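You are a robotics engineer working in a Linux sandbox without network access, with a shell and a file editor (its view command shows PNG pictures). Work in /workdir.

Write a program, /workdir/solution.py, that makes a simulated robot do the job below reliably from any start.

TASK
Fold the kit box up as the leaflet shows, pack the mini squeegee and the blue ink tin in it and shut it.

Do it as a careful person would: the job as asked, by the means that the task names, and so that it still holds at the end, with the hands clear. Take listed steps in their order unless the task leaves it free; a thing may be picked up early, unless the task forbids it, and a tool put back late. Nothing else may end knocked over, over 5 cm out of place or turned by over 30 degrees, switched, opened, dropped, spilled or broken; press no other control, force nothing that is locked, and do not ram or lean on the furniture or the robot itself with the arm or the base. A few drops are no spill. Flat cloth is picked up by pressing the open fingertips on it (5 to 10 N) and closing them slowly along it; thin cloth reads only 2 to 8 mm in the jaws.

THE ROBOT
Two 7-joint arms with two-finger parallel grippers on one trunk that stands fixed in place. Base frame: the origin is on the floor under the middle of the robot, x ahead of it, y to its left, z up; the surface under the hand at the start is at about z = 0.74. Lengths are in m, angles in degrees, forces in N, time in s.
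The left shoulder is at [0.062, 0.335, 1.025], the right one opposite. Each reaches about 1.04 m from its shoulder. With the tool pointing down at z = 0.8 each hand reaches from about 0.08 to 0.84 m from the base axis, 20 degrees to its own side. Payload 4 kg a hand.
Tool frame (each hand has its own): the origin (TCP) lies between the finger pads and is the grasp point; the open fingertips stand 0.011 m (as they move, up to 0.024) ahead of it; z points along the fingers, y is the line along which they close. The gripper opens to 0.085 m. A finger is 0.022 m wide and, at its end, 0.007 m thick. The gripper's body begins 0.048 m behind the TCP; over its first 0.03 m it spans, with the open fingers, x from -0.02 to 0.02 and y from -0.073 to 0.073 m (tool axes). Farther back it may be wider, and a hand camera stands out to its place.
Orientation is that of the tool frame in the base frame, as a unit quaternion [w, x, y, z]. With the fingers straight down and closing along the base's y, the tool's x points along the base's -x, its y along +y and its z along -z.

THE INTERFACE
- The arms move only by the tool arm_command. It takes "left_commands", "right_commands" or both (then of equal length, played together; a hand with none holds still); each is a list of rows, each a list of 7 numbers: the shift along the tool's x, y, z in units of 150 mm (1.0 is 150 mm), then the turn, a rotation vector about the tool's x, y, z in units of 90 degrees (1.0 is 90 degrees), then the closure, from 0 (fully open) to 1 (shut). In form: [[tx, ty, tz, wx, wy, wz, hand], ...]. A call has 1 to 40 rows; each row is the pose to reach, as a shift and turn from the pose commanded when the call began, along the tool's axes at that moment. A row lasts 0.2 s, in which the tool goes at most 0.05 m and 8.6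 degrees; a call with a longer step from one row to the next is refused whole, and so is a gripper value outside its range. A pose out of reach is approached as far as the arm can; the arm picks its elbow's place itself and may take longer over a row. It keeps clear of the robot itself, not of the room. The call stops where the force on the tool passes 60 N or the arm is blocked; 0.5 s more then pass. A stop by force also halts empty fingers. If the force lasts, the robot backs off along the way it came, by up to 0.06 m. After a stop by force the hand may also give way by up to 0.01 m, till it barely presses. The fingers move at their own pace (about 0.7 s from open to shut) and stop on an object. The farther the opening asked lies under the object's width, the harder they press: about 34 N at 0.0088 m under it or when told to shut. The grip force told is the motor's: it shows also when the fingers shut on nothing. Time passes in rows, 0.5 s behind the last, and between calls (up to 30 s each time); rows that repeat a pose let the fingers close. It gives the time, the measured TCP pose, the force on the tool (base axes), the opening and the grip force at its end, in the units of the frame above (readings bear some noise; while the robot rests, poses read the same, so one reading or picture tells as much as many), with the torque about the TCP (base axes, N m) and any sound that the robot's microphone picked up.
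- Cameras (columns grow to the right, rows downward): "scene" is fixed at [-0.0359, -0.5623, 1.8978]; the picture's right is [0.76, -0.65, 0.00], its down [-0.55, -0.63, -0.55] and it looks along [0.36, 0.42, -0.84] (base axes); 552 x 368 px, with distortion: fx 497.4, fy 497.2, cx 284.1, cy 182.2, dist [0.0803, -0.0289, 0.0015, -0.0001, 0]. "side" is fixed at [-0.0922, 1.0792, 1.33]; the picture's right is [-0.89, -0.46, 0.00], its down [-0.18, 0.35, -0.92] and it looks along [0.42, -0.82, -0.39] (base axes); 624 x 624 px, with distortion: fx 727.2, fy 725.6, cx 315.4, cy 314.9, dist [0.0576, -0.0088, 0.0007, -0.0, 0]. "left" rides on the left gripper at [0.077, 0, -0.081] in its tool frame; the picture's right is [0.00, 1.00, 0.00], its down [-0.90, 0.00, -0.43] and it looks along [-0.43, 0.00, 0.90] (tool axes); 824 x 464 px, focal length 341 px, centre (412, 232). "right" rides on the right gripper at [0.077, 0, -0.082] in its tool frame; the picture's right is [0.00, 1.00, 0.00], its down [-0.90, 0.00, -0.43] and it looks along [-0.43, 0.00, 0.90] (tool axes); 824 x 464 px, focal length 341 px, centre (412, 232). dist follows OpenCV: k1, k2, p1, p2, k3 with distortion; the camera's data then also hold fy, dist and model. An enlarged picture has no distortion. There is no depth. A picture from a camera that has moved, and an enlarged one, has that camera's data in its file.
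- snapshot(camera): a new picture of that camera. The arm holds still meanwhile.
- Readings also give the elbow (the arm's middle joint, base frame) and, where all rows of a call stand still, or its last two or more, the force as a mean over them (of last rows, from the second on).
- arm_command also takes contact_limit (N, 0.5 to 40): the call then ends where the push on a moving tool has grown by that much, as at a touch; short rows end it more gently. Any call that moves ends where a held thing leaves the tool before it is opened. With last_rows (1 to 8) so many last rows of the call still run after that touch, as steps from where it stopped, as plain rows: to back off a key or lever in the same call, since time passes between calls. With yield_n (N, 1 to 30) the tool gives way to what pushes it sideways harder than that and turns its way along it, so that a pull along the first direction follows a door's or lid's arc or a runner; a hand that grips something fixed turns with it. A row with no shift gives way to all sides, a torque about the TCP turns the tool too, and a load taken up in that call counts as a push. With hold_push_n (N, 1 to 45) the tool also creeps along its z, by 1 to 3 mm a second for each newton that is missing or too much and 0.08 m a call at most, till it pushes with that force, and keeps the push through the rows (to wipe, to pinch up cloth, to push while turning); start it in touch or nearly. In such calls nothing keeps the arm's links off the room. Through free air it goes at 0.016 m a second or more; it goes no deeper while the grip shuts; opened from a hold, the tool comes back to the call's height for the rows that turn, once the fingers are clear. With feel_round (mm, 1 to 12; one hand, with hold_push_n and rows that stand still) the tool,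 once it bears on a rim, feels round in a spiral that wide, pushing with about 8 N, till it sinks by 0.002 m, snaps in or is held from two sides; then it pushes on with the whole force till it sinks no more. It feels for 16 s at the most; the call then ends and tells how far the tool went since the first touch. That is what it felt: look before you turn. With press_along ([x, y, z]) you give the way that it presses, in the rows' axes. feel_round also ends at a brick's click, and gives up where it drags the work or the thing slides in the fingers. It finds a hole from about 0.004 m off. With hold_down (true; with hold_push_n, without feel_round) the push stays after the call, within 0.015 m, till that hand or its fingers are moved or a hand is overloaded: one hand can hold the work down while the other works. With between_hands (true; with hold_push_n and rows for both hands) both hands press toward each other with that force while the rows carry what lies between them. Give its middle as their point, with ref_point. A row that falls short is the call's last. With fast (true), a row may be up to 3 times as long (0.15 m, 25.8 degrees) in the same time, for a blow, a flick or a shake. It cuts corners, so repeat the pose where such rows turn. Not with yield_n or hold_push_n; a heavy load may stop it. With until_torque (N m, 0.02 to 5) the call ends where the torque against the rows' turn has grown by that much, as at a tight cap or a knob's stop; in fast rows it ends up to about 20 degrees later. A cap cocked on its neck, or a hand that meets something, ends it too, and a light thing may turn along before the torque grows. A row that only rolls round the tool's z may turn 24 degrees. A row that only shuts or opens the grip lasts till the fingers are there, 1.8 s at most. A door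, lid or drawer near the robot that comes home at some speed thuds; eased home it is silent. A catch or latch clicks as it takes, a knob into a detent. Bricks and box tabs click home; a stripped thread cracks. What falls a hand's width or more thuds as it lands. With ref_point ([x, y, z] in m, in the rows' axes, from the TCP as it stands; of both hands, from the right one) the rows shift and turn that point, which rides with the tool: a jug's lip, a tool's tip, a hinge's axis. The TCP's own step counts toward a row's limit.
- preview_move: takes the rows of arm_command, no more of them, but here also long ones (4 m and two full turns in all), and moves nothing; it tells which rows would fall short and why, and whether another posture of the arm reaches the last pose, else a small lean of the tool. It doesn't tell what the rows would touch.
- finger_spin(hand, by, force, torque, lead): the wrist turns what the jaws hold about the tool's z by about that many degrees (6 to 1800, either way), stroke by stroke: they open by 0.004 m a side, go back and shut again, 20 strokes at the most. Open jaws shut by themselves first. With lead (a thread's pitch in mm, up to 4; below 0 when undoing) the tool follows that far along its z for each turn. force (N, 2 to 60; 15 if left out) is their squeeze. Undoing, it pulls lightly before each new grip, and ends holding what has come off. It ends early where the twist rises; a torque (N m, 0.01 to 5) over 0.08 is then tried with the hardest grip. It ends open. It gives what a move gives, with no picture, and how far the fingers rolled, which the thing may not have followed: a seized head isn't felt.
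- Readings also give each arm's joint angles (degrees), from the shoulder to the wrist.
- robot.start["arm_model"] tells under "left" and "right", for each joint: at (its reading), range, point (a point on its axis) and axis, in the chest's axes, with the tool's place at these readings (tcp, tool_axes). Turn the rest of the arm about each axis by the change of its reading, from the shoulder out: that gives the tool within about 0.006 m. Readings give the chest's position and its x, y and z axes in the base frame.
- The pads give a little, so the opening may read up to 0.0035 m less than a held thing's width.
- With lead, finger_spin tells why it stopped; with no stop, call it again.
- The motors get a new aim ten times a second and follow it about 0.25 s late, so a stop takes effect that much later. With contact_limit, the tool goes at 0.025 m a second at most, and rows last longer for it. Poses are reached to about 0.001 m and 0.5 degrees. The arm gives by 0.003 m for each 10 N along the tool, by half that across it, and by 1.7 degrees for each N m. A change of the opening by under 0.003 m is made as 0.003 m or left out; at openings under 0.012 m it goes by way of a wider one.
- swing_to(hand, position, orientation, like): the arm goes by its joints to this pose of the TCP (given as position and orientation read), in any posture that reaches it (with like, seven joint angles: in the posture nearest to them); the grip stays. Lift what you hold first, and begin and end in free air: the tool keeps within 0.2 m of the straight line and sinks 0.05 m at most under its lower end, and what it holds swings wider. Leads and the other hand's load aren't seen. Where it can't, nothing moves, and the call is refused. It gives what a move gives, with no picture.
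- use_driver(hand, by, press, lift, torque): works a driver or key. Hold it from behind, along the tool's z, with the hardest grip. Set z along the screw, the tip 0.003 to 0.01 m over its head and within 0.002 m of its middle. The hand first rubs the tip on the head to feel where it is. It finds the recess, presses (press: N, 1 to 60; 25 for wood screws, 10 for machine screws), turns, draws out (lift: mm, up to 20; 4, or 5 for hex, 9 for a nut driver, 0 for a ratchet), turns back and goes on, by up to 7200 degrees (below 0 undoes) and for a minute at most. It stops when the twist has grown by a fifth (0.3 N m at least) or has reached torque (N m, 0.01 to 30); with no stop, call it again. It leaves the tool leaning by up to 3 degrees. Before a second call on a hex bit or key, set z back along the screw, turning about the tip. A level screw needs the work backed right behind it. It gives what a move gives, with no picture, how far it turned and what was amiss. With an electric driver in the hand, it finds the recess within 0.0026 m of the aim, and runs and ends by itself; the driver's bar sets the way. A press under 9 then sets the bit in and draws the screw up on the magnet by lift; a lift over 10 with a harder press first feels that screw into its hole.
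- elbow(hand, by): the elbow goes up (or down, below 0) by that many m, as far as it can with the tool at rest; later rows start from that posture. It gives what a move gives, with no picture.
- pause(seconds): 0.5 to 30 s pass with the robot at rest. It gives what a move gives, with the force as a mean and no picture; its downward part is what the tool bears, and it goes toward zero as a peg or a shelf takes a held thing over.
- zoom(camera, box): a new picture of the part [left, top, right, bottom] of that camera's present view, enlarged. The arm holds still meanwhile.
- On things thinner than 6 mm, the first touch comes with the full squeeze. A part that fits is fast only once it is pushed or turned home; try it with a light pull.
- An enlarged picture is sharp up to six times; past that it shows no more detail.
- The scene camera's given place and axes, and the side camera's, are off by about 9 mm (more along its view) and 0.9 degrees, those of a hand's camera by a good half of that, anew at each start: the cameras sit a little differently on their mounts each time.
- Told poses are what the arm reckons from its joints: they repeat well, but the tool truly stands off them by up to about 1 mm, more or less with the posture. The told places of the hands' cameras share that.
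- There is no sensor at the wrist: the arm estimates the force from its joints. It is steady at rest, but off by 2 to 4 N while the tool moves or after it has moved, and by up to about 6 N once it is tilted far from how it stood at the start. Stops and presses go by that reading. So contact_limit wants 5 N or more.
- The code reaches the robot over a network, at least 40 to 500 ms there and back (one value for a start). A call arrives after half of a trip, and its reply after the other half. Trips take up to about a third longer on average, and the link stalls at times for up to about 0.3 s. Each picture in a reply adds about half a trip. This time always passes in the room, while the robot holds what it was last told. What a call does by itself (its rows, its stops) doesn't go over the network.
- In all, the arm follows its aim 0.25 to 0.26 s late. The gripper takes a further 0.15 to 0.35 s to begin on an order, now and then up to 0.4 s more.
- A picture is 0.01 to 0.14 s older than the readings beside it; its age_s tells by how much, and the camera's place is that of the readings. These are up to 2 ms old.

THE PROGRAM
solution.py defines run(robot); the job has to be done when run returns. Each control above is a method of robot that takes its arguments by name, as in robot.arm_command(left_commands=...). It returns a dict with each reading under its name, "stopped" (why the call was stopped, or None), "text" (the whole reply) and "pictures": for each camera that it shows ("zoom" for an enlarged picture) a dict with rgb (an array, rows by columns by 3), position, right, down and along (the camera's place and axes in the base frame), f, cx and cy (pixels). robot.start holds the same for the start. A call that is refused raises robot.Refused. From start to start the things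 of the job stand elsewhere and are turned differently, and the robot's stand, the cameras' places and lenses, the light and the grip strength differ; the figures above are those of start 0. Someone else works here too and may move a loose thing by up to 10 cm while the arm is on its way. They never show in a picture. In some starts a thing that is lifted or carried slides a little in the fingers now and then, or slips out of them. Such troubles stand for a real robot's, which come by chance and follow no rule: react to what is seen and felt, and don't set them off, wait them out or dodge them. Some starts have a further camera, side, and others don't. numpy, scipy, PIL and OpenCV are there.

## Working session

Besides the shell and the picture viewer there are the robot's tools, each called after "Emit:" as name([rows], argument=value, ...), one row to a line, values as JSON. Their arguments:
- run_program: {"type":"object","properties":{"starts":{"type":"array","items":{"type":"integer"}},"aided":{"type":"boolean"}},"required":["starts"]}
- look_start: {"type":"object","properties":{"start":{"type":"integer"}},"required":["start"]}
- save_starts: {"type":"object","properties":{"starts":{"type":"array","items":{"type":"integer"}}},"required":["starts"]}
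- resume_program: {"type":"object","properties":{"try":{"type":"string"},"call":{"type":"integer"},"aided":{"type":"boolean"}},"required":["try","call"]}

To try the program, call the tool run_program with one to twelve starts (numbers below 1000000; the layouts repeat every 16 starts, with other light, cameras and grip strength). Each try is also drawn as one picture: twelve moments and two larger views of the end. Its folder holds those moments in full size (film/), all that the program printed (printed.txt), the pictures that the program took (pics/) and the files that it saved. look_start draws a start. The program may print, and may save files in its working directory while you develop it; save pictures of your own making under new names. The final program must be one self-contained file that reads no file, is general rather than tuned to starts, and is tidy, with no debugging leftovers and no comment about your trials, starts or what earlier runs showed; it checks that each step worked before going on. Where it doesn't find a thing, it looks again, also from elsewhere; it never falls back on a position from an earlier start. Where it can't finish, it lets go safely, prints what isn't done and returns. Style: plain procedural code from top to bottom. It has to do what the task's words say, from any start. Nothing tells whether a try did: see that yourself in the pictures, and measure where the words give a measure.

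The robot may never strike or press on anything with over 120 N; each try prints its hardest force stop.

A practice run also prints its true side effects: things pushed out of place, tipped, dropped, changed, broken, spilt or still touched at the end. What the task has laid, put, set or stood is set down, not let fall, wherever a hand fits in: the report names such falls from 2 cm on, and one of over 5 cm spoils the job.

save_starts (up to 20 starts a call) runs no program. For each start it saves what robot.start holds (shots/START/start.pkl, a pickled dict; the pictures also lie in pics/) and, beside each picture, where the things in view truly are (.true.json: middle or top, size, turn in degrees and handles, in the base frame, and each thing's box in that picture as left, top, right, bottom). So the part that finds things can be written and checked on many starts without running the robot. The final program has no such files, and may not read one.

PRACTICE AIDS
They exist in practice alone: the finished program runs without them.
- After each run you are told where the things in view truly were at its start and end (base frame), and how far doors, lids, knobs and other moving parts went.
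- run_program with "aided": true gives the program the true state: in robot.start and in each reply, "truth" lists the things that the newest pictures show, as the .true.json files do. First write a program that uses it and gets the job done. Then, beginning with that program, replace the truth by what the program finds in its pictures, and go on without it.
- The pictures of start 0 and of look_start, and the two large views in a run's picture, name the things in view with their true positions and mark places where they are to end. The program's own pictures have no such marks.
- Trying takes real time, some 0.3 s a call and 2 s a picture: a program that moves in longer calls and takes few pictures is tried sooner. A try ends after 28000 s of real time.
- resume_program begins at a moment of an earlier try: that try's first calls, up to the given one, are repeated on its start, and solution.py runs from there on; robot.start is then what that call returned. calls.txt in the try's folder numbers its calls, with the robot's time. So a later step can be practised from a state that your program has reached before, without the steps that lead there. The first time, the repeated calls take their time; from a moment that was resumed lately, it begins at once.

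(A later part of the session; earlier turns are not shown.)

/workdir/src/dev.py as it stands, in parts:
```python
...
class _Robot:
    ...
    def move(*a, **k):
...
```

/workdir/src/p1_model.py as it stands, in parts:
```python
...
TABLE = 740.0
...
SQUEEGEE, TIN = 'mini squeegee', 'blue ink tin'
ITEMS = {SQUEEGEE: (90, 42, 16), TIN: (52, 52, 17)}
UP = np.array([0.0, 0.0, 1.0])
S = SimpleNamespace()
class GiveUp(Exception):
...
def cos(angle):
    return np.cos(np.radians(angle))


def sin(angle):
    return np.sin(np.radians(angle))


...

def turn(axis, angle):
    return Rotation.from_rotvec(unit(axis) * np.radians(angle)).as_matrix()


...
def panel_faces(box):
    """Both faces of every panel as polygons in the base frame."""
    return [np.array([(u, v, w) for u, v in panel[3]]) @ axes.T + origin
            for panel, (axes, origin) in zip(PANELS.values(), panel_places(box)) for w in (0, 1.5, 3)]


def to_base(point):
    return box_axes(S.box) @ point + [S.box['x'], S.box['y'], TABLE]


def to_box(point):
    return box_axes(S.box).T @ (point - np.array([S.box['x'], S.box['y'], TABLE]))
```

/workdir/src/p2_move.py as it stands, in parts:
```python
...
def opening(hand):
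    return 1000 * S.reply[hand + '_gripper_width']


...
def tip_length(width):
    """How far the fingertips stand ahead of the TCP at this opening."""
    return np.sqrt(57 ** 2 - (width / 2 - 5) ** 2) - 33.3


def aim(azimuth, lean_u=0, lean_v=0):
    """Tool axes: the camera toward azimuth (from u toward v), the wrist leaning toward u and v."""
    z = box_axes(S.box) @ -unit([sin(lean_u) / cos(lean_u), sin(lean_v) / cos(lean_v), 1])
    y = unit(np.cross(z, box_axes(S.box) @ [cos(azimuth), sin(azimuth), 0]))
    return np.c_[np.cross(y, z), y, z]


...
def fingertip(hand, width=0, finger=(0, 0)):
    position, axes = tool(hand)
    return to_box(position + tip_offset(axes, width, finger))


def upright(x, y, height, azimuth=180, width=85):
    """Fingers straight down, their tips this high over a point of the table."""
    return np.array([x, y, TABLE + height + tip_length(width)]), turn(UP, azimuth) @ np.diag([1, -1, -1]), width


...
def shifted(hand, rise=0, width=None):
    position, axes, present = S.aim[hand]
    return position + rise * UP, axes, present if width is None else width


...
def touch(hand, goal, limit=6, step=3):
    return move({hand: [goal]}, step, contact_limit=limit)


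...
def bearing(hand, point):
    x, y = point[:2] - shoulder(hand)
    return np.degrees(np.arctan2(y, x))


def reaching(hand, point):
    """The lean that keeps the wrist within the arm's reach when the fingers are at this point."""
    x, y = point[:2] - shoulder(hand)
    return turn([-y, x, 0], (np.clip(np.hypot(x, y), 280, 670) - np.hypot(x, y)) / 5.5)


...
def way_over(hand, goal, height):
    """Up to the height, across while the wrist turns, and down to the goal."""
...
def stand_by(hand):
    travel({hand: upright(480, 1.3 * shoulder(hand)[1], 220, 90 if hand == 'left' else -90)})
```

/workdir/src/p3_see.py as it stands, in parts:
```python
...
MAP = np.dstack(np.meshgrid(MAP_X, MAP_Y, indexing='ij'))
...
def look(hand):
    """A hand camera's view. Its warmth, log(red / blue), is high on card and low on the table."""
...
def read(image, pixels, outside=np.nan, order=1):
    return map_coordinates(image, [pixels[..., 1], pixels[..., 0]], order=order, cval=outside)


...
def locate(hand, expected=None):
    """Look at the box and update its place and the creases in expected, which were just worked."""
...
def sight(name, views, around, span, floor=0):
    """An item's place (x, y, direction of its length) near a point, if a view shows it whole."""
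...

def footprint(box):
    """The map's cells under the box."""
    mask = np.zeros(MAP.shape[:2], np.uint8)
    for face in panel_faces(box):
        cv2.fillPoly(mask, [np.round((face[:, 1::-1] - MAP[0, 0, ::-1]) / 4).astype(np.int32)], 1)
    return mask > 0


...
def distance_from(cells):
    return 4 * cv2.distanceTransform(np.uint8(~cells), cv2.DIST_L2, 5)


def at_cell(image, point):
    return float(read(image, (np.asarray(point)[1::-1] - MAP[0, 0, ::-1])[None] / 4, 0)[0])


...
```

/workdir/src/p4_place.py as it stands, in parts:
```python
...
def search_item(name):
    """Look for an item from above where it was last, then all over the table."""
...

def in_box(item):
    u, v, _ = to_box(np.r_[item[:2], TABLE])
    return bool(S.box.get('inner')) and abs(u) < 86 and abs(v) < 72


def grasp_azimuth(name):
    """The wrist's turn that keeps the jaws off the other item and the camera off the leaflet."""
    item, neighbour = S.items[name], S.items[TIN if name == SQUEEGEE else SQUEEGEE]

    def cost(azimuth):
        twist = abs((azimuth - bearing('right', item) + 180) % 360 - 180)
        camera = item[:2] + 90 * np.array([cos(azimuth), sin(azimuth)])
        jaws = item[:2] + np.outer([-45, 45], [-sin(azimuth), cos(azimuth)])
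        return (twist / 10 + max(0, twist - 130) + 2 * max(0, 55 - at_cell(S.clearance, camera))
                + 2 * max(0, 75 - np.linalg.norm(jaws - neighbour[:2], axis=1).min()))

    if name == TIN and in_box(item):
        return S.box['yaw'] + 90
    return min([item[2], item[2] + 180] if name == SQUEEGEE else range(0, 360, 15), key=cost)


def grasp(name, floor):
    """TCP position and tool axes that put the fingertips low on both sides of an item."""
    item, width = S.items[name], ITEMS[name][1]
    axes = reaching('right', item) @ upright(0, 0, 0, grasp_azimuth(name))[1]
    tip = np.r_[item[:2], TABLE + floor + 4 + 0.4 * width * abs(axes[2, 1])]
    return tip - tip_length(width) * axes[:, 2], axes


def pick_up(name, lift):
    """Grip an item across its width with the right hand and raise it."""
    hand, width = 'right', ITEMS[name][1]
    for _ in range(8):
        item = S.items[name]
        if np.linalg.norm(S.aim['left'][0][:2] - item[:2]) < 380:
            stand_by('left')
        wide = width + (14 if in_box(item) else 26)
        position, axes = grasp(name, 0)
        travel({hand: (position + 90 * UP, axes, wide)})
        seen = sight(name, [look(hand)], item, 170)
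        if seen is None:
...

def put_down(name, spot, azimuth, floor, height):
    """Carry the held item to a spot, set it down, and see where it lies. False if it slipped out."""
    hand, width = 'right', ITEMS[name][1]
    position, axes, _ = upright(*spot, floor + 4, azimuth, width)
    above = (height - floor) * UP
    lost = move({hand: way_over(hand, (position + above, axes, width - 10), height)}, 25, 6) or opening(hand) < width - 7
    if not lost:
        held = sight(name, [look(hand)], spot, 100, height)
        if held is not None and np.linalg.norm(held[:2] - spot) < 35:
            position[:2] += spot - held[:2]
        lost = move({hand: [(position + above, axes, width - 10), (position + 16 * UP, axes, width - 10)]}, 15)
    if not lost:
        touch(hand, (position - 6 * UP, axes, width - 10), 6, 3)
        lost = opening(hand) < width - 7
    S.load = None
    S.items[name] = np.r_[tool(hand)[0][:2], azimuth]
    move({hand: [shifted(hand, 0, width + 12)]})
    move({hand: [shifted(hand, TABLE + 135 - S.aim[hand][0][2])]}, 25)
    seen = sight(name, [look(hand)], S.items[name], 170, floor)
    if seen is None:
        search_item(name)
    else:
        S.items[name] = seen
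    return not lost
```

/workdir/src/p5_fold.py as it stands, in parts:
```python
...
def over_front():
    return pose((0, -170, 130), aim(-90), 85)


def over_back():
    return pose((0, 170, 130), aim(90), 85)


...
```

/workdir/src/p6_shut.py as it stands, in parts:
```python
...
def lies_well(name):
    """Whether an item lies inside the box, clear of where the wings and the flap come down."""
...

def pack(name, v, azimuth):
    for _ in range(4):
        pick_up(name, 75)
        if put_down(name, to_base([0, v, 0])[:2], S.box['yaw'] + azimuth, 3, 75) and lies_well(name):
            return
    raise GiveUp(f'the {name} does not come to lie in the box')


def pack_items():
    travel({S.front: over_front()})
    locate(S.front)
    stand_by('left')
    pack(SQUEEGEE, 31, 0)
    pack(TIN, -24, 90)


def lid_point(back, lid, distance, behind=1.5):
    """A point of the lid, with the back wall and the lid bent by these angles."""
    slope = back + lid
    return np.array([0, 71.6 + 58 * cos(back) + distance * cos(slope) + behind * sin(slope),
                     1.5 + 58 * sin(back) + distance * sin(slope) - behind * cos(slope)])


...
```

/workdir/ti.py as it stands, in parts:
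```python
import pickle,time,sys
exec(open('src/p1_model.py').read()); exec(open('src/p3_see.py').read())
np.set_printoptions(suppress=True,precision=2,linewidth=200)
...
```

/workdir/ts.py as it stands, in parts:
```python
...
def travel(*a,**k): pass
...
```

View /workdir/runs/002_start11/pics/004_zoom.png

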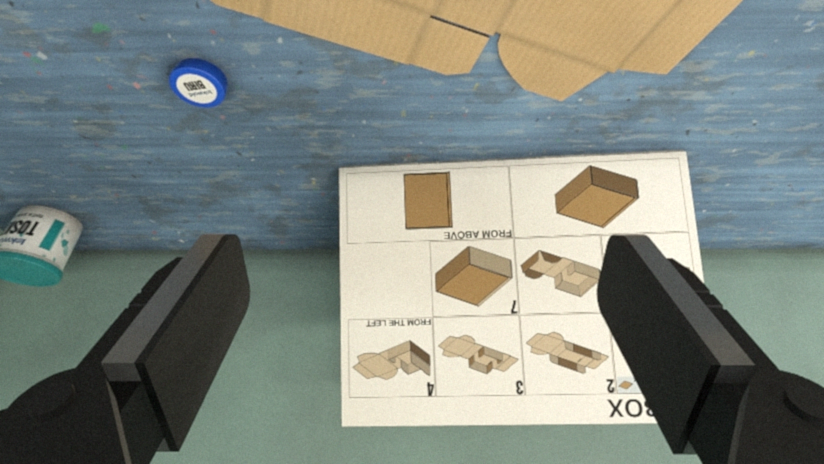

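```bash
cd /workdir && python3 - <<'E'
s=open('src/p3_see.py').read()
s=s.replace('''def footprint(box):
    """The map's cells under the box."""
    mask = np.zeros(MAP.shape[:2], np.uint8)
    for face in panel_faces(box):
        cv2.fillPoly(mask, [np.round((face[:, 1::-1] - MAP[0, 0, ::-1]) / 4).astype(np.int32)], 1)
''','''def footprint(box, height=0):
    """The map's cells under those panels of the box that reach above this height."""
    mask = np.zeros(MAP.shape[:2], np.uint8)
    for face in panel_faces(box):
        if face[:, 2].max() > TABLE + height:
            cv2.fillPoly(mask, [np.round((face[:, 1::-1] - MAP[0, 0, ::-1]) / 4).astype(np.int32)], 1)
''')
s=s.replace('''def at_cell(image, point):
    return float(read(image, (np.asarray(point)[1::-1] - MAP[0, 0, ::-1])[None] / 4, 0)[0])
''','''def at_cell(image, point):
    return float(read(image, (point[None, 1::-1] - MAP[0, 0, ::-1]) / 4, 0)[0])
''')
open('src/p3_see.py','w').write(s)
s=open('src/p1_model.py').read()
s=s.replace('''def turn(axis, angle):''','''def heading(azimuth):
    return np.array([cos(azimuth), sin(azimuth)])


def turn(axis, angle):''')
open('src/p1_model.py','w').write(s)
s=open('src/p4_place.py').read()
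a=s.index('def in_box'); b=s.index('def put_down')
s=s[:a]+'''def in_box(item):
    u, v, _ = to_box(np.r_[item[:2], TABLE])
    return bool(S.box.get('inner')) and abs(u) < 86 and abs(v) < 72


def jaw_room(item, azimuth, walls):
    """How far the open jaws round an item stay from standing card; walls maps the distance from it."""
    return min(at_cell(walls, item[:2] + offset * heading(azimuth + 90)) for offset in range(-55, 56, 5))


def wrist_cost(item, azimuth):
    """How badly a turn of the right wrist suits its joint and the camera's distance from the leaflet."""
    twist = abs((azimuth - bearing('right', item) + 180) % 360 - 180)
    return twist / 10 + max(0, twist - 130) + 2 * max(0, 55 - at_cell(S.clearance, item[:2] + 90 * heading(azimuth)))


def grasp_azimuth(name, walls):
    """The wrist's turn that keeps the jaws off the other item and off standing card."""
    item, neighbour = S.items[name], S.items[TIN if name == SQUEEGEE else SQUEEGEE]

    def cost(azimuth):
        jaws = item[:2] + np.outer([-45, 45], heading(azimuth + 90))
        return (wrist_cost(item, azimuth) + 20 * max(0, 20 - jaw_room(item, azimuth, walls))
                + 2 * max(0, 75 - np.linalg.norm(jaws - neighbour[:2], axis=1).min()))

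    return min([item[2], item[2] + 180] if name == SQUEEGEE else np.arange(0, 360, 15) + S.box['yaw'], key=cost)


def grasp(name, azimuth):
    """TCP position and tool axes that put the fingertips low on both sides of an item."""
    item, width = S.items[name], ITEMS[name][1]
    axes = reaching('right', item) @ upright(0, 0, 0, azimuth)[1]
    floor = 3 * (at_cell(distance_from(footprint(S.box)), item) < 1)
    tip = np.r_[item[:2], TABLE + floor + 4 + 0.4 * width * abs(axes[2, 1])]
    return tip - tip_length(width) * axes[:, 2], axes


def look_into_box():
    travel({'right': over_front() if S.front == 'right' else over_back()})
    locate('right')


def draw_clear(name, walls):
    """Draw an item that lies too close to standing card into the open, under the shut fingertips."""
    hand, item = 'right', S.items[name]
    away = max(range(0, 360, 10), key=lambda a: at_cell(np.minimum(walls, S.room), item[:2] + 25 * heading(a)))
    azimuth = min(away, away + 180, key=lambda a: wrist_cost(item, a))

    def at(distance, height):
        return upright(*(item[:2] + distance * heading(away)), height, azimuth, 0)

    travel({hand: at(8, 75)})
    move({hand: [at(8, 60)]})
    touch(hand, at(7, 8), 6, 4)
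    height = fingertip(hand)[2]
    move({hand: [at(7, height)] * 3 + [at(47, height)]}, 4, hold_push_n=9)
    move({hand: [shifted(hand, 90)]})
    S.items[name] = item + np.r_[40 * heading(away), 0]
    look_into_box()


def pick_up(name, lift):
    """Grip an item across its width with the right hand and raise it."""
    hand, width = 'right', ITEMS[name][1]
    for _ in range(10):
        item, walls = S.items[name], distance_from(footprint(S.box, 15))
        if np.linalg.norm(S.aim['left'][0][:2] - item[:2]) < 380:
            stand_by('left')
        wide = width + (14 if in_box(item) else 26)
        position, axes = grasp(name, grasp_azimuth(name, walls))
        travel({hand: (position + 90 * UP, axes, wide)})
        seen = sight(name, [look(hand)], item, 170)
        if seen is None:
            search_item(name)
            continue
        S.items[name] = seen
        if np.linalg.norm(seen[:2] - item[:2]) > 15 or name == SQUEEGEE and abs(sin(seen[2] - item[2])) > 0.2:
            continue
        azimuth = grasp_azimuth(name, walls)
        if jaw_room(seen, azimuth, walls) < 10:
            draw_clear(name, walls)
            continue
        position, axes = grasp(name, azimuth)
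        travel({hand: (position + 22 * UP, axes, wide)}, 90)
        if not touch(hand, (position, axes, wide), 8, 4):
            move({hand: [shifted(hand, 0, width - 10)]})
            S.load = name if abs(opening(hand) - width) < 7 else None
            if S.load and not move({hand: [shifted(hand, lift)]}, 20) and abs(opening(hand) - width) < 7:
                return
            S.load = None
        move({hand: [shifted(hand, 0, wide)]})
        move({hand: [shifted(hand, 90)]})
    raise GiveUp(f'the {name} does not stay in the jaws')


'''+s[b:]
open('src/p4_place.py','w').write(s)
s=open('src/p6_shut.py').read()
a=s.index('def pack('); b=s.index('def lid_point')
s=s[:a]+'''def pack(name, v, azimuth):
    for _ in range(5):
        pick_up(name, 75)
        set_down = put_down(name, to_base([0, v, 0])[:2], S.box['yaw'] + azimuth, 3, 75)
        look_into_box()
        if set_down and lies_well(name):
            return
    raise GiveUp(f'the {name} does not come to lie in the box')


def pack_items():
    stand_by('left')
    look_into_box()
    pack(SQUEEGEE, 31, 0)
    pack(TIN, -24, 90)


'''+s[b:]
open('src/p6_shut.py','w').write(s)
E
cat > tmp/e2.py <<'E'
def go():
    S.pressing = set(); S.load = None
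    S.items[SQUEEGEE] = np.array([492.7, -303.5, 174.3])
    pick_up(SQUEEGEE, 75)
    position, axes, _ = upright(*to_base([0, -38, 0])[:2], 45, S.box['yaw'], 42)
    axes = aim(0, 0, 25); position = to_base([0, -38, 20]) - tip_length(42) * axes[:, 2]
    move({'right': way_over('right', (position + [0, 0, 70], axes, 32), 85)}, 25, 6)
    touch('right', (position, axes, 32), 8); S.load = None
    move({'right': [shifted('right', 0, 50)]}); move({'right': [shifted('right', 110)]})
    S.items[SQUEEGEE] = np.r_[to_base([0, -38, 0])[:2], 0]
    look_into_box()
    pack(SQUEEGEE, 31, 0)
    pack(TIN, -24, 90)
E
python3 exp2.py 40 6 295 tmp/e2.py
```

```text
040_start6 295
```

Emit:
resume_program(try="040_start6", call=295, aided=true)

```text
start 6: the program ran to its end; ended at 936 s after 129 calls; force stops 0; side effects: none; picture: runs/043_start6/film.png
truly, at the start (base frame, m): kit box middle [0.435, 0.26, 0.741], turned 140.0 degrees; mini squeegee middle [0.245, -0.172, 0.748], turned -110.0 degrees; kit box inside top [0.434, 0.259, 0.743], turned 140.0 degrees; blue ink tin middle [0.381, -0.071, 0.748], turned 98.0 degrees; kit box inner wall middle [0.541, 0.387, 0.741], turned to -0.0 degrees (shut 90.0, open 0.0); kit box right front ear middle [0.409, 0.409, 0.741], turned to -0.0 degrees (shut 90.0, open 0.0); kit box wall top middle [0.521, 0.362, 0.741], turned to -0.0 degrees (shut 90.0, open 0.0); kit box front wall middle [0.5, 0.338, 0.741], turned to -0.0 degrees (shut 90.0, open 0.0); kit box right side middle [0.346, 0.335, 0.741], turned to -0.0 degrees (shut 90.0, open 0.0); kit box left lid wing middle [0.386, 0.041, 0.741], turned to 0.0 degrees (shut 90.0, open 0.0); kit box left front ear middle [0.586, 0.261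, 0.741], turned to -0.0 degrees (shut 90.0, open 0.0); kit box left back ear middle [0.46, 0.111, 0.741], turned to 0.0 degrees (shut 90.0, open 0.0); kit box left side middle [0.523, 0.186, 0.741], turned to -0.0 degrees (shut 90.0, open 0.0); kit box right back ear middle [0.284, 0.26, 0.741], turned to 0.0 degrees (shut 90.0, open 0.0); box leaflet middle [0.744, 0.209, 0.873], turned -90.0 degrees; kit box back wall middle [0.37, 0.183, 0.741], turned to -0.0 degrees (shut 90.0, open 0.0)
truly, at the end (base frame, m): kit box middle [0.471, 0.012, 0.741], turned -177.0 degrees; mini squeegee middle [0.443, 0.005, 0.751], turned -179.0 degrees; kit box inside top [0.471, 0.01, 0.743], turned -177.0 degrees; blue ink tin middle [0.38, -0.373, 0.748], turned 46.0 degrees; kit box lid middle [0.48, -0.184, 0.742], turned to -0.0 degrees (shut 90.0, open 0.0); kit box right lid wing middle [0.402, -0.191, 0.763], turned to 98.1 degrees (shut 90.0, open 0.0); kit box left lid wing middle [0.559, -0.184, 0.763], turned to 100.2 degrees (shut 90.0, open 0.0); kit box back wall middle [0.476, -0.089, 0.742], turned to 0.0 degrees (shut 90.0, open 0.0); kit box left back ear middle [0.532, -0.055, 0.77], turned to 87.1 degrees (shut 90.0, open 0.0); kit box lid flap middle [0.484, -0.264, 0.762], turned to 56.8 degrees (shut 90.0, open 0.0); kit box right back ear middle [0.417, -0.057, 0.771], turned to 94.5 degrees (shut 90.0, open 0.0); kit box right side middle [0.385, 0.008, 0.771], turned to 90.0 degrees (shut 90.0, open 0.0); kit box left side middle [0.558, 0.016, 0.771], turned to 90.0 degrees (shut 90.0, open 0.0); kit box wall top middle [0.468, 0.08, 0.799], turned to 91.0 degrees (shut 90.0, open 0.0); kit box inner wall middle [0.468, 0.076, 0.771], turned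 to 88.3 degrees (shut 90.0, open 0.0); kit box front wall middle [0.468, 0.083, 0.771], turned to 89.5 degrees (shut 90.0, open 0.0)
truly, parts that move: kit box inner wall turns from 90 (shut) to 0 (open) degrees: -0 at the start, -5.7 to 102.4 on the way, 88.3 at the end; kit box right front ear turns from 90 (shut) to 0 (open) degrees: -0 at the start, -68.3 to 147.1 on the way, 89.6 at the end; kit box wall top turns from 90 (shut) to 0 (open) degrees: -0 at the start, -0.6 to 98.2 on the way, 91 at the end; kit box front wall turns from 90 (shut) to 0 (open) degrees: -0 at the start, -0.2 to 90.4 on the way, 89.5 at the end; kit box right side turns from 90 (shut) to 0 (open) degrees: -0 at the start, -0 to 157.9 on the way, 90 at the end; kit box left lid wing turns from 90 (shut) to 0 (open) degrees: 0 at the start, 0 to 167.6 on the way, 100.2 at the end; kit box left front ear turns from 90 (shut) to 0 (open) degrees: -0 at the start, -72.6 to 146.7 on the way, 89.6 at the end; kit box left back ear turns from 90 (shut) to 0 (open) degrees: 0 at the start, -72.6 to 148.5 on the way, 87.1 at the end
Stopped: the mini squeegee does not stay in the jaws. Not done: experiment.
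```

```bash
cd /workdir && cut -c1-170 runs/043_start6/log.txt; grep draw_clear runs/043_start6/moves.txt | sed 's/ pick_up.*right/ /' | cut -c1-110
```

```text
297 t=676 sight gee pick_up [ 491.5 -302.9  173.5] err [-0.5  1.1  0.5] z=8 tilt=0
304 t=691 look_into_box 108/0 (471.7 9.7 2.6) err 0.1 1.1 -0.1 front=88/90 top=90/91 inner=90/88 flap=59/57 s-=91/90 w-=99/98 e--=85/? e-+=88/95 s+=91/90 w+=101/100 e+-=8
306 t=694 sight gee pick_up [ 499.9 -338.3  174.8] err [-0.1 -0.3 -0.2] z=8 tilt=0
313 t=709 look_into_box 109/1 (471.8 9.2 2.6) err 0.2 0.7 -0.2
315 t=713 sight gee pick_up [ 500.5 -375.6    5.2] err [-0.5  0.4  0.2] z=8 tilt=0
326 t=738 look_into_box 111/0 (471.6 12.6 2.5) err 0.3 0.9 -0.1
328 t=742 sight gee pick_up [470.8  51.    3.4] err [-2.2  1.   0.4] z=11 tilt=0
336 t=762 look_into_box 110/0 (471.5 12.5 2.5) err 0.2 0.8 -0.0
338 t=766 sight gee pick_up [471.3  12.    0. ] err [-1.7  1.   1. ] z=11 tilt=0
345 t=780 look_into_box 107/0 (471.5 12.7 2.6) err 0.1 1.1 -0.1
347 t=783 sight gee pick_up [503.3  -1.2   0. ] err [-7.7 -0.2  0. ] z=11 tilt=0
354 t=797 look_into_box 108/0 (471.4 12.4 2.6) err 0.0 0.7 -0.1 flap=62/57
356 t=800 sight gee pick_up [472.3  12.5   0. ] err [-1.7  0.5  0. ] z=11 tilt=0
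364 t=816 look_into_box 117/0 (472.0 12.3 2.5) err 0.6 0.6 -0.1
366 t=819 sight gee pick_up [434.7  -1.5 179.3] err [-3.3 -0.5 -0.7] z=11 tilt=0
374 t=834 look_into_box 107/0 (471.8 12.4 2.5) err 0.5 0.7 -0.2
376 t=838 sight gee pick_up [472.7  14.2   0. ] err [-2.3  0.2  0. ] z=11 tilt=0
384 t=855 look_into_box 113/0 (471.4 12.0 2.5) err 0.0 0.4 -0.1
386 t=858 sight gee pick_up [438.1  -6.3   0. ] err [-3.9 -0.3  0. ] z=11 tilt=0
394 t=876 look_into_box 110/0 (471.6 12.6 2.6) err 0.2 1.0 -0.1
396 t=880 sight gee pick_up [474.7  15.8   0.7] err [-1.3  0.8 -0.3] z=11 tilt=0
404 t=896 look_into_box 109/0 (472.0 11.9 2.4) err 0.6 0.2 -0.1
406 t=900 sight gee pick_up [442.5  -3.2   0. ] err [-2.5 -0.2 -1. ] z=11 tilt=0
414 t=916 look_into_box 111/0 (471.8 12.1 2.5) err 0.4 0.4 -0.2 e++=81/87
416 t=920 sight gee pick_up [480.7  12.    1. ] err [-1.3  1.  -0. ] z=11 tilt=0
424 t=935 look_into_box 110/0 (471.3 12.2 2.5) err -0.1 0.5 -0.1
424 t=935 END clicks 2
298 679.9 travel:307 draw_clear:749  [  8.4 319.6  98. ] [-0.2 -0.3  0.2] 0.0 [ 26  35  34 107 -26  46 -58] 
299 680.7 draw_clear:750  [  8.1 319.6  83.2] [ 0.1 -0.3  1.1] 0.0 [ 25  37  33 108 -28  44 -57] 
300 684.1 touch:253 draw_clear:751  hand): the force on the t
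301 687.3 draw_clear:753  [ 14.6 356.9  39.6] [ 0.4 -4.3  7.3] 0.0 [ 17  42  29 108 -31  38 -49] 
302 688.5 draw_clear:754  [ 13.3 358.6 126.8] [-0.2 -0.8 -0.6] 0.0 [ 21  33  35 104 -24  51 -55] 
303 690.7 travel:307 look_into_box:736 draw_clear:756  right [  0.2 169.7 139.5] [-1.8 -0.4  0.2] 85.1 [ 46  3
307 698.1 travel:307 draw_clear:749  [ 12.4 357.3  97.9] [-0.6  0.3 -0.4] 0.0 [ 22  36  36 105 -28  48 -61] 
308 698.9 draw_clear:750  [ 12.3 356.7  82.6] [-0.6 -0.7  0.7] 0.0 [ 21  38  35 106 -29  46 -60] 
309 702.4 touch:253 draw_clear:751  hand): the force on the t
310 705.6 draw_clear:753  [ 11.4 396.1  39.8] [-0.5 -0.4  7.1] 0.0 [ 13  42  31 107 -33  39 -53] 
311 706.8 draw_clear:754  [ 10.6 396.  125.4] [-1.1 -0.6  0.1] 0.0 [ 18  34  37 103 -25  51 -59] 
312 709.1 travel:307 look_into_box:736 draw_clear:756  right [  0.7 169.7 140. ] [-1.   0.2 -0.4] 84.7 [ 46  3
329 745.7 travel:307 draw_clear:749  [ -0.4 -30.4  98.8] [-0.1 -1.4  1.2] 0.0 [ 36  45 -11  79  10  57  40] 
330 746.5 draw_clear:750  [ -0.3 -30.5  83.5] [-0.6  1.   1.1] 0.0 [ 36  46 -11  80  10  55  40] 
331 749.7 touch:253 draw_clear:751  hand): the force on the t
332 753.0 draw_clear:753  [ 0.6  5.5 42.5] [-1.3 -3.4  8.8] 0.0 [ 32  47 -11  88  12  45  42] 
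333 754.9 draw_clear:754  [ -0.7   8.  126. ] [-1.1 -0.1  0.3] 0.0 [ 32  40 -13  84  10  57  43] 
334 758.3 travel:307 look_into_box:736 draw_clear:756  right [ -0.1  99.2 153.8] [-0.6 -1.2 -0.5] 85.1 [ 38  3
335 761.9 travel:307 look_into_box:736 draw_clear:756  right [  0.1 169.9 140.5] [-0.9 -0.2 -0.5] 85.1 [ 44  3
339 768.0 travel:307 draw_clear:749  [ 7.8  3.4 99.8] [-1.7  0.3  1.7] 0.0 [ 46  43  13  83 -11  55 -51] 
340 768.8 draw_clear:750  [ 8.   3.  84.7] [-0.9  0.3  1.6] 0.0 [ 46  44  13  84 -11  53 -50] 
341 772.2 touch:253 draw_clear:751  hand): the force on the t
342 775.6 draw_clear:753  [43.5 16.5 42.9] [-3.1 -1.1  9. ] 0.0 [ 42  50  11  81 -12  50 -46] 
343 776.9 draw_clear:754  [ 43.2  18.6 127.7] [-0.7  0.6  0.1] 0.0 [ 42  43  13  78 -10  60 -48] 
344 779.7 travel:307 look_into_box:736 draw_clear:756  right [ -0.2 170.3 138.8] [-0.4 -0.2  0.6] 85.1 [ 42  3
348 785.4 travel:307 draw_clear:749  [24.3 11.9 97.8] [-0.8  0.1  1.4] 0.0 [ 44  44  12  82 -11  56 -49] 
349 786.2 draw_clear:750  [24.  11.9 83.3] [-0.9 -0.9  0.1] 0.0 [ 44  45  12  82 -11  54 -49] 
350 789.4 touch:253 draw_clear:751  hand): the force on the t
351 792.6 draw_clear:753  [-10.2  -3.1  42.6] [ 0.7 -0.2  9.5] 0.0 [ 47  47  12  89 -12  45 -51] 
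352 793.9 draw_clear:754  [-12.4  -2.8 128. ] [-0.8 -0.4 -1.3] 0.0 [ 49  39  13  85 -10  57 -53] 
353 796.8 travel:307 look_into_box:736 draw_clear:756  right [  0.6 170.3 139.2] [-0.6 -1.1  2. ] 85.1 [ 43  3
357 802.6 travel:307 draw_clear:749  [-6.5  2.3 98.3] [-0.1 -0.1  1.1] 0.0 [ 41  42   3  86  -2  53 -18] 
358 803.4 draw_clear:750  [-6.7  2.  82.8] [-0.8 -1.3  0.9] 0.0 [ 41  43   3  87  -2  50 -18] 
359 806.6 touch:253 draw_clear:751  hand): the force on the t
360 809.8 draw_clear:753  [-40.   12.3  42.9] [ 2.8 -2.2  8.4] 0.0 [ 43  43   2  96  -2  40 -19] 
361 811.1 draw_clear:754  [-43.7  13.4 127.3] [-1.8 -0.3  0.6] 0.0 [ 43  35   2  92  -2  53 -20] 
362 814.5 travel:307 look_into_box:736 draw_clear:756  right [ -3.  158.9 154.4] [-0.6 -1.3  0.7] 85.1 [ 43  3
363 815.5 travel:307 look_into_box:736 draw_clear:756  right [ -0.1 170.6 140. ] [-1.3 -0.9  0.9] 85.1 [ 42  3
367 821.2 travel:307 draw_clear:749  [-29.6   9.7  97.9] [-0.4 -0.5  0.7] 0.0 [ 42  39   2  91  -2  50 -20] 
368 822.0 draw_clear:750  [-29.5   9.9  83.9] [-0.  -1.3  0.7] 0.0 [ 42  40   2  92  -2  48 -20] 
369 825.3 touch:253 draw_clear:751  hand): the force on the t
370 828.5 draw_clear:753  [ 6.8 -3.  42.6] [-4.7  1.   8.7] 0.0 [ 40  48   2  85  -2  47 -18] 
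371 829.9 draw_clear:754  [  7.7  -2.1 127.7] [-0.4 -1.1  1.3] 0.0 [ 40  41   2  81  -1  58 -18] 
372 833.3 travel:307 look_into_box:736 draw_clear:756  right [ -0.1 157.8 153.8] [-0.3 -1.5 -0.1] 85.1 [ 42  3
373 834.3 travel:307 look_into_box:736 draw_clear:756  right [ -0.7 170.5 138.5] [-0.7 -0.7  1.6] 85.1 [ 42  3
377 840.4 travel:307 draw_clear:749  [-6.7  1.8 98.4] [-1.8 -0.3 -0.4] 0.0 [ 39  42  -1  86   0  52 -10] 
378 841.3 draw_clear:750  [-6.   1.4 83.5] [-1.2  0.1  1.2] 0.0 [ 39  43  -1  86   0  50 -10] 
379 844.6 touch:253 draw_clear:751  hand): the force on the t
380 848.0 draw_clear:753  [-35.8  17.2  43. ] [ 4.1 -2.   9.3] 0.0 [ 40  43  -1  96   1  40 -11] 
381 850.0 draw_clear:754  [-39.5  18.9 126. ] [ 0.  -0.4  0.9] 0.0 [ 40  36  -1  92   1  52 -12] 
382 853.5 travel:307 look_into_box:736 draw_clear:756  right [ -5.6 150.6 154.4] [-1.4 -1.   0.6] 85.1 [ 42  3
383 854.7 travel:307 look_into_box:736 draw_clear:756  right [  0.4 170.9 139.5] [-1.2 -1.   0.8] 85.1 [ 42  3
387 861.4 travel:307 draw_clear:749  [-26.7  13.5  99.5] [-0.5 -1.   0.2] 0.0 [ 40  39  -1  91   1  50 -11] 
388 862.2 draw_clear:750  [-26.9  13.7  84.4] [-0.9 -1.8  1.6] 0.0 [ 40  40  -1  92   1  48 -11] 
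389 865.5 touch:253 draw_clear:751  hand): the force on the t
390 868.9 draw_clear:753  [ 7.7 -5.4 42.8] [-3.8  0.5  9.3] 0.0 [ 39  48  -1  85   1  47 -10] 
391 870.9 draw_clear:754  [  7.6  -4.7 126.9] [-0.4 -0.6 -0.1] 0.0 [ 39  41  -2  81   1  58 -10] 
392 874.4 travel:307 look_into_box:736 draw_clear:756  right [  0.1 146.9 154.4] [ 0.2 -1.3  0.5] 85.1 [ 42  3
393 876.3 travel:307 look_into_box:736 draw_clear:756  right [ -0.4 169.7 140.9] [-1.9 -1.2  0.5] 85.1 [ 41  3
397 882.6 travel:307 draw_clear:749  [-4.1  0.5 99. ] [-0.5 -0.5  0.7] 0.0 [ 39  42  -1  85   1  53 -11] 
398 883.4 draw_clear:750  [-3.7 -0.1 84.6] [-0.6 -0.5  1.3] 0.0 [ 39  43  -1  86   1  51 -11] 
399 886.7 touch:253 draw_clear:751  hand): the force on the t
400 890.2 draw_clear:753  [-35.6  16.6  42.9] [ 0.8 -0.7  9.7] 0.0 [ 40  44  -1  96   1  41 -12] 
401 891.4 draw_clear:754  [-37.7  18.  127. ] [-1.  -1.1 -0.3] 0.0 [ 39  36  -2  92   1  53 -11] 
402 894.8 travel:307 look_into_box:736 draw_clear:756  right [ -5.1 149.6 154.4] [-1.6 -1.5  0.1] 85.1 [ 42  3
403 896.0 travel:307 look_into_box:736 draw_clear:756  right [  0.  169.9 140.4] [-0.9 -1.1  1.6] 85.1 [ 42  3
407 901.9 travel:307 draw_clear:749  [-22.   11.1  98.4] [-1.3 -1.1  0.7] 0.0 [ 41  40   1  90   0  51 -20] 
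408 902.7 draw_clear:750  [-22.2  11.2  83.7] [-1.1 -0.9  0.8] 0.0 [ 41  41   1  90   0  48 -20] 
409 906.0 touch:253 draw_clear:751  hand): the force on the t
410 909.3 draw_clear:753  [15.4 -1.4 42.7] [-1.8 -0.6  8.7] 0.0 [ 39  48   0  84  -1  47 -18] 
411 911.2 draw_clear:754  [ 14.1   0.4 126.2] [-0.9 -1.1 -0.7] 0.0 [ 39  41   0  80  -1  58 -18] 
412 914.6 travel:307 look_into_box:736 draw_clear:756  right [  1.7 157.2 154.3] [-0.5 -2.2  0.4] 85.1 [ 41  3
413 916.4 travel:307 look_into_box:736 draw_clear:756  right [  1.3 169.7 141.2] [-0.3 -0.2  1.3] 85.1 [ 41  3
417 922.2 travel:307 draw_clear:749  [ 2.   0.6 99.8] [-1.1 -0.8  1.9] 0.0 [ 40  42   2  84  -1  54 -28] 
418 923.0 draw_clear:750  [ 2.4  0.1 84.3] [-0.5 -1.6  0.9] 0.0 [ 40  44   2  84  -1  52 -28] 
419 926.4 touch:253 draw_clear:751  hand): the force on the t
420 929.8 draw_clear:753  [-33.9   5.4  42.7] [ 4.5 -1.9  8.6] 0.0 [ 42  44   2  94  -2  41 -30] 
421 931.1 draw_clear:754  [-36.7   6.2 127.5] [-1.4 -1.4 -0.2] 0.0 [ 42  36   2  90  -1  53 -30] 
422 934.5 travel:307 look_into_box:736 draw_clear:756  right [ -0.5 170.2 154.5] [ 0.2 -0.7  0.4] 85.1 [ 41  3
423 935.4 travel:307 look_into_box:736 draw_clear:756  right [ -0.3 169.6 139.9] [-0.8  0.3  1.2] 85.1 [ 40  3
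```

```bash
cd /workdir && python3 - <<'E'
s=open('src/p4_place.py').read()
a=s.index('def in_box'); b=s.index('def put_down')
s=s[:a]+'''def neighbour(name):
    return TIN if name == SQUEEGEE else SQUEEGEE


def openness(name):
    """A map of the distance from standing card and from the other item."""
    item, size = S.items[neighbour(name)], np.array(ITEMS[neighbour(name)][:2])
    covered = (abs((MAP - item[:2]) @ turn(UP, item[2])[:2, :2]) < size / 2).all(2)
    return distance_from(footprint(S.box, 15) | covered)


def jaw_room(name, azimuth, space):
    reach = ITEMS[name][1] / 2 + 15
    return min(at_cell(space, S.items[name][:2] + offset * heading(azimuth + 90)) for offset in np.linspace(-reach, reach, 9))


def wrist_cost(item, azimuth):
    """How badly a turn of the right wrist suits its joint and the camera's distance from the leaflet."""
    twist = abs((azimuth - bearing('right', item) + 180) % 360 - 180)
    return twist / 10 + max(0, twist - 130) + 2 * max(0, 55 - at_cell(S.clearance, item[:2] + 90 * heading(azimuth)))


def grasp_azimuth(name, space):
    item = S.items[name]
    return min([item[2], item[2] + 180] if name == SQUEEGEE else np.arange(0, 360, 15) + S.box['yaw'],
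               key=lambda azimuth: wrist_cost(item, azimuth) + 10 * max(0, 30 - jaw_room(name, azimuth, space)))


def grasp(name, space):
    """The pose that puts the open fingertips low on both sides of an item."""
    item, width, azimuth = S.items[name], ITEMS[name][1], grasp_azimuth(name, space)
    axes = reaching('right', item) @ upright(0, 0, 0, azimuth)[1]
    floor = 3 * (at_cell(distance_from(footprint(S.box)), item) < 1)
    tip = np.r_[item[:2], TABLE + floor + 4 + 0.4 * width * abs(axes[2, 1])]
    return tip - tip_length(width) * axes[:, 2], axes, width + np.clip(jaw_room(name, azimuth, space), 14, 26)


def draw_clear(name, space):
    """Draw an item that leaves no room for the jaws into the open, under the shut fingertips."""
    hand, item = 'right', S.items[name]
    space = np.minimum(np.minimum(space, S.room), 65)
    far, away = max(((far, away) for far in range(10, 46, 5) for away in range(0, 360, 10)),
                    key=lambda way: at_cell(space, item[:2] + way[0] * heading(way[1])) - way[0] / 10)
    azimuth = min(away, away + 180, key=lambda azimuth: wrist_cost(item, azimuth))

    def at(distance, height):
        return upright(*(item[:2] + (7 + distance) * heading(away)), height, azimuth, 0)

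    travel({hand: at(0, 60)})
    touch(hand, at(0, 8), 6, 4)
    height = fingertip(hand)[2]
    move({hand: [at(0, height)] * 3 + [at(far + 2, height)]}, 4, hold_push_n=9)
    move({hand: [shifted(hand, 90)]})
    S.items[name] = item + np.r_[far * heading(away), 0]


def pick_up(name, lift):
    """Grip an item across its width with the right hand and raise it."""
    hand, width, space = 'right', ITEMS[name][1], openness(name)
    for _ in range(10):
        item = S.items[name]
        if np.linalg.norm(S.aim['left'][0][:2] - item[:2]) < 380:
            stand_by('left')
        position, axes, wide = grasp(name, space)
        travel({hand: (position + 90 * UP, axes, wide)})
        seen = sight(name, [look(hand)], item, 170)
        if seen is None:
            search_item(name)
            continue
        S.items[name] = seen
        if np.linalg.norm(seen[:2] - item[:2]) > 15 or name == SQUEEGEE and abs(sin(seen[2] - item[2])) > 0.2:
            continue
        if jaw_room(name, grasp_azimuth(name, space), space) < 14:
            draw_clear(name, space)
            continue
        position, axes, wide = grasp(name, space)
        travel({hand: (position + 22 * UP, axes, wide)}, 90)
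        if not touch(hand, (position, axes, wide), 8, 4):
            move({hand: [shifted(hand, 0, width - 10)]})
            S.load = name if abs(opening(hand) - width) < 7 else None
            if S.load and not move({hand: [shifted(hand, lift)]}, 20) and abs(opening(hand) - width) < 7:
                return
            S.load = None
        move({hand: [shifted(hand, 0, wide)]})
        move({hand: [shifted(hand, 90)]})
    raise GiveUp(f'the {name} does not stay in the jaws')


'''+s[b:]
s=s.replace("S.items[TIN if name == SQUEEGEE else SQUEEGEE]","S.items[neighbour(name)]")
open('src/p4_place.py','w').write(s)
s=open('src/p6_shut.py').read()
s=s.replace('''def pack(name''','''def look_into_box():
    travel({'right': over_front() if S.front == 'right' else over_back()})
    locate('right')


def pack(name''')
open('src/p6_shut.py','w').write(s)
E
cat > tmp/e2.py <<'E'
def drop(name, u, v, lean_u, lean_v):
    w = ITEMS[name][1]
    pick_up(name, 75)
    axes = aim(0, lean_u, lean_v); position = to_base([u, v, 20]) - tip_length(w) * axes[:, 2]
    move({'right': way_over('right', (position + [0, 0, 70], axes, w - 10), 85)}, 25, 6)
    touch('right', (position, axes, w - 10), 8); S.load = None
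    move({'right': [shifted('right', 0, w + 8)]}); move({'right': [shifted('right', 110)]})
    S.items[name] = np.r_[to_base([u, v, 0])[:2], 0]
    look_into_box()
def go():
    S.pressing = set(); S.load = None
    S.items[SQUEEGEE] = np.array([492.7, -303.5, 174.3])
    drop(SQUEEGEE, 30, -38, 0, 25)
    pack(SQUEEGEE, 31, 0)
    drop(TIN, -54, -32, 10, 25)
    pack(TIN, -24, 90)
E
python3 exp2.py 40 6 295 tmp/e2.py
```

```text
040_start6 295
```

Emit:
resume_program(try="040_start6", call=295, aided=true)

```text
start 6: the program ran to its end; ended at 830 s after 98 calls; force stops 0; side effects: kit squeegee was dropped, not set down; mini squeegee was let fall 7 cm into its place; picture: runs/044_start6/film.png
truly, at the start (base frame, m): kit box middle [0.435, 0.26, 0.741], turned 140.0 degrees; mini squeegee middle [0.245, -0.172, 0.748], turned -110.0 degrees; kit box inside top [0.434, 0.259, 0.743], turned 140.0 degrees; blue ink tin middle [0.381, -0.071, 0.748], turned 98.0 degrees; kit box inner wall middle [0.541, 0.387, 0.741], turned to -0.0 degrees (shut 90.0, open 0.0); kit box right front ear middle [0.409, 0.409, 0.741], turned to -0.0 degrees (shut 90.0, open 0.0); kit box wall top middle [0.521, 0.362, 0.741], turned to -0.0 degrees (shut 90.0, open 0.0); kit box front wall middle [0.5, 0.338, 0.741], turned to -0.0 degrees (shut 90.0, open 0.0); kit box right side middle [0.346, 0.335, 0.741], turned to -0.0 degrees (shut 90.0, open 0.0); kit box left lid wing middle [0.386, 0.041, 0.741], turned to 0.0 degrees (shut 90.0, open 0.0); kit box left front ear middle [0.586, 0.261, 0.741], turned to -0.0 degrees (shut 90.0, open 0.0); kit box left back ear middle [0.46, 0.111, 0.741], turned to 0.0 degrees (shut 90.0, open 0.0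); kit box left side middle [0.523, 0.186, 0.741], turned to -0.0 degrees (shut 90.0, open 0.0); kit box right back ear middle [0.284, 0.26, 0.741], turned to 0.0 degrees (shut 90.0, open 0.0); box leaflet middle [0.744, 0.209, 0.873], turned -90.0 degrees; kit box back wall middle [0.37, 0.183, 0.741], turned to -0.0 degrees (shut 90.0, open 0.0)
truly, at the end (base frame, m): kit box middle [0.471, 0.014, 0.741], turned -177.0 degrees; mini squeegee middle [0.486, 0.024, 0.751], turned -175.0 degrees; kit box inside top [0.471, 0.013, 0.743], turned -177.0 degrees; blue ink tin middle [0.38, -0.373, 0.748], turned 46.0 degrees; kit box wall top middle [0.468, 0.083, 0.799], turned to 91.0 degrees (shut 90.0, open 0.0); kit box inner wall middle [0.468, 0.079, 0.771], turned to 88.3 degrees (shut 90.0, open 0.0); kit box front wall middle [0.467, 0.086, 0.771], turned to 89.5 degrees (shut 90.0, open 0.0); kit box left front ear middle [0.525, 0.086, 0.77], turned to 89.6 degrees (shut 90.0, open 0.0); kit box left side middle [0.558, 0.019, 0.771], turned to 90.0 degrees (shut 90.0, open 0.0); kit box left back ear middle [0.532, -0.052, 0.77], turned to 87.1 degrees (shut 90.0, open 0.0); kit box right side middle [0.385, 0.01, 0.771], turned to 90.0 degrees (shut 90.0, open 0.0); kit box right back ear middle [0.418, -0.055, 0.771], turned to 94.5 degrees (shut 90.0, open 0.0); kit box back wall middle [0.477, -0.086, 0.741], turned to -0.0 degrees (shut 90.0, open 0.0); kit box lid middle [0.482, -0.182, 0.741], turned to 0.0 degrees (shut 90.0, open 0.0); kit box left lid wing middle [0.56, -0.181, 0.763], turned to 100.2 degrees (shut 90.0, open 0.0); kit box right lid wing middle [0.404, -0.189, 0.763], turned to 98.1 degrees (shut 90.0, open 0.0)
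truly, parts that move: kit box inner wall turns from 90 (shut) to 0 (open) degrees: -0 at the start, -0 to 88.3 on the way, 88.3 at the end; kit box right front ear turns from 90 (shut) to 0 (open) degrees: -0 at the start, -0 to 89.6 on the way, 89.6 at the end; kit box wall top turns from 90 (shut) to 0 (open) degrees: -0 at the start, -0 to 91 on the way, 91 at the end; kit box front wall turns from 90 (shut) to 0 (open) degrees: -0 at the start, -0 to 89.5 on the way, 89.5 at the end; kit box right side turns from 90 (shut) to 0 (open) degrees: -0 at the start, -0 to 90 on the way, 90 at the end; kit box left lid wing turns from 90 (shut) to 0 (open) degrees: 0 at the start, 0 to 100.3 on the way, 100.2 at the end; kit box left front ear turns from 90 (shut) to 0 (open) degrees: -0 at the start, -0 to 89.6 on the way, 89.6 at the end; kit box left back ear turns from 90 (shut) to 0 (open) degrees: 0 at the start, 0 to 87.2 on the way, 87.1 at the end
Stopped: the mini squeegee does not stay in the jaws. Not done: experiment.
```

```bash
cd /workdir && cut -c1-110 runs/044_start6/log.txt; grep -c draw_clear runs/044_start6/moves.txt
```

```text
297 t=676 sight gee pick_up [ 491.1 -303.2  173.7] err [-0.9  0.8  0.7] z=8 tilt=0
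304 t=693 sight gee pick_up [ 491.7 -345.2  172.1] err [-1.3  0.8  0.1] z=8 tilt=0
315 t=716 look_into_box 112/0 (471.9 12.1 2.8) err 0.2 0.8 -0.1 front=88/90 top=90/91 inner=90/88 flap=60/57 s
317 t=720 sight gee pick_up [500.   52.1   2.3] err [-2.   1.1  0.3] z=11 tilt=0
323 t=735 sight gee pick_up [484.8  10.2   3.8] err [-2.2  0.2 -0.2] z=11 tilt=0
331 t=744 sight gee put_down [486.1  22.1   4.4] err [0.1 1.1 0.4] z=11 tilt=0
333 t=748 look_into_box 105/0 (471.3 11.7 2.8) err -0.3 0.4 -0.2
335 t=752 sight gee pick_up [484.   21.6   4.6] err [-2.   0.6  0.6] z=11 tilt=0
341 t=760 sight gee pick_up [483.9  22.4   4.8] err [-2.1  0.4  0.8] z=11 tilt=0
347 t=768 sight gee pick_up [484.1  22.3   4.2] err [-1.9  0.3  0.2] z=11 tilt=0
353 t=776 sight gee pick_up [484.   22.4   4.5] err [-2.   0.4  0.5] z=11 tilt=0
359 t=784 sight gee pick_up [484.2  22.9   4.7] err [-1.8 -0.1  0.7] z=11 tilt=0
365 t=791 sight gee pick_up [483.7  23.6   4.6] err [-2.3  0.6  0.6] z=11 tilt=0
371 t=799 sight gee pick_up [483.7  24.1   3.8] err [-2.3  1.1 -0.2] z=11 tilt=0
377 t=807 sight gee pick_up [483.4  24.1   4.5] err [-2.6  0.1  0.5] z=11 tilt=0
383 t=815 sight gee pick_up [483.8  23.9   4.3] err [-2.2 -0.1  0.3] z=11 tilt=0
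389 t=824 sight gee pick_up [483.5  24.3   4.5] err [-2.5  0.3 -0.5] z=11 tilt=0
393 t=830 END clicks 2
8
```

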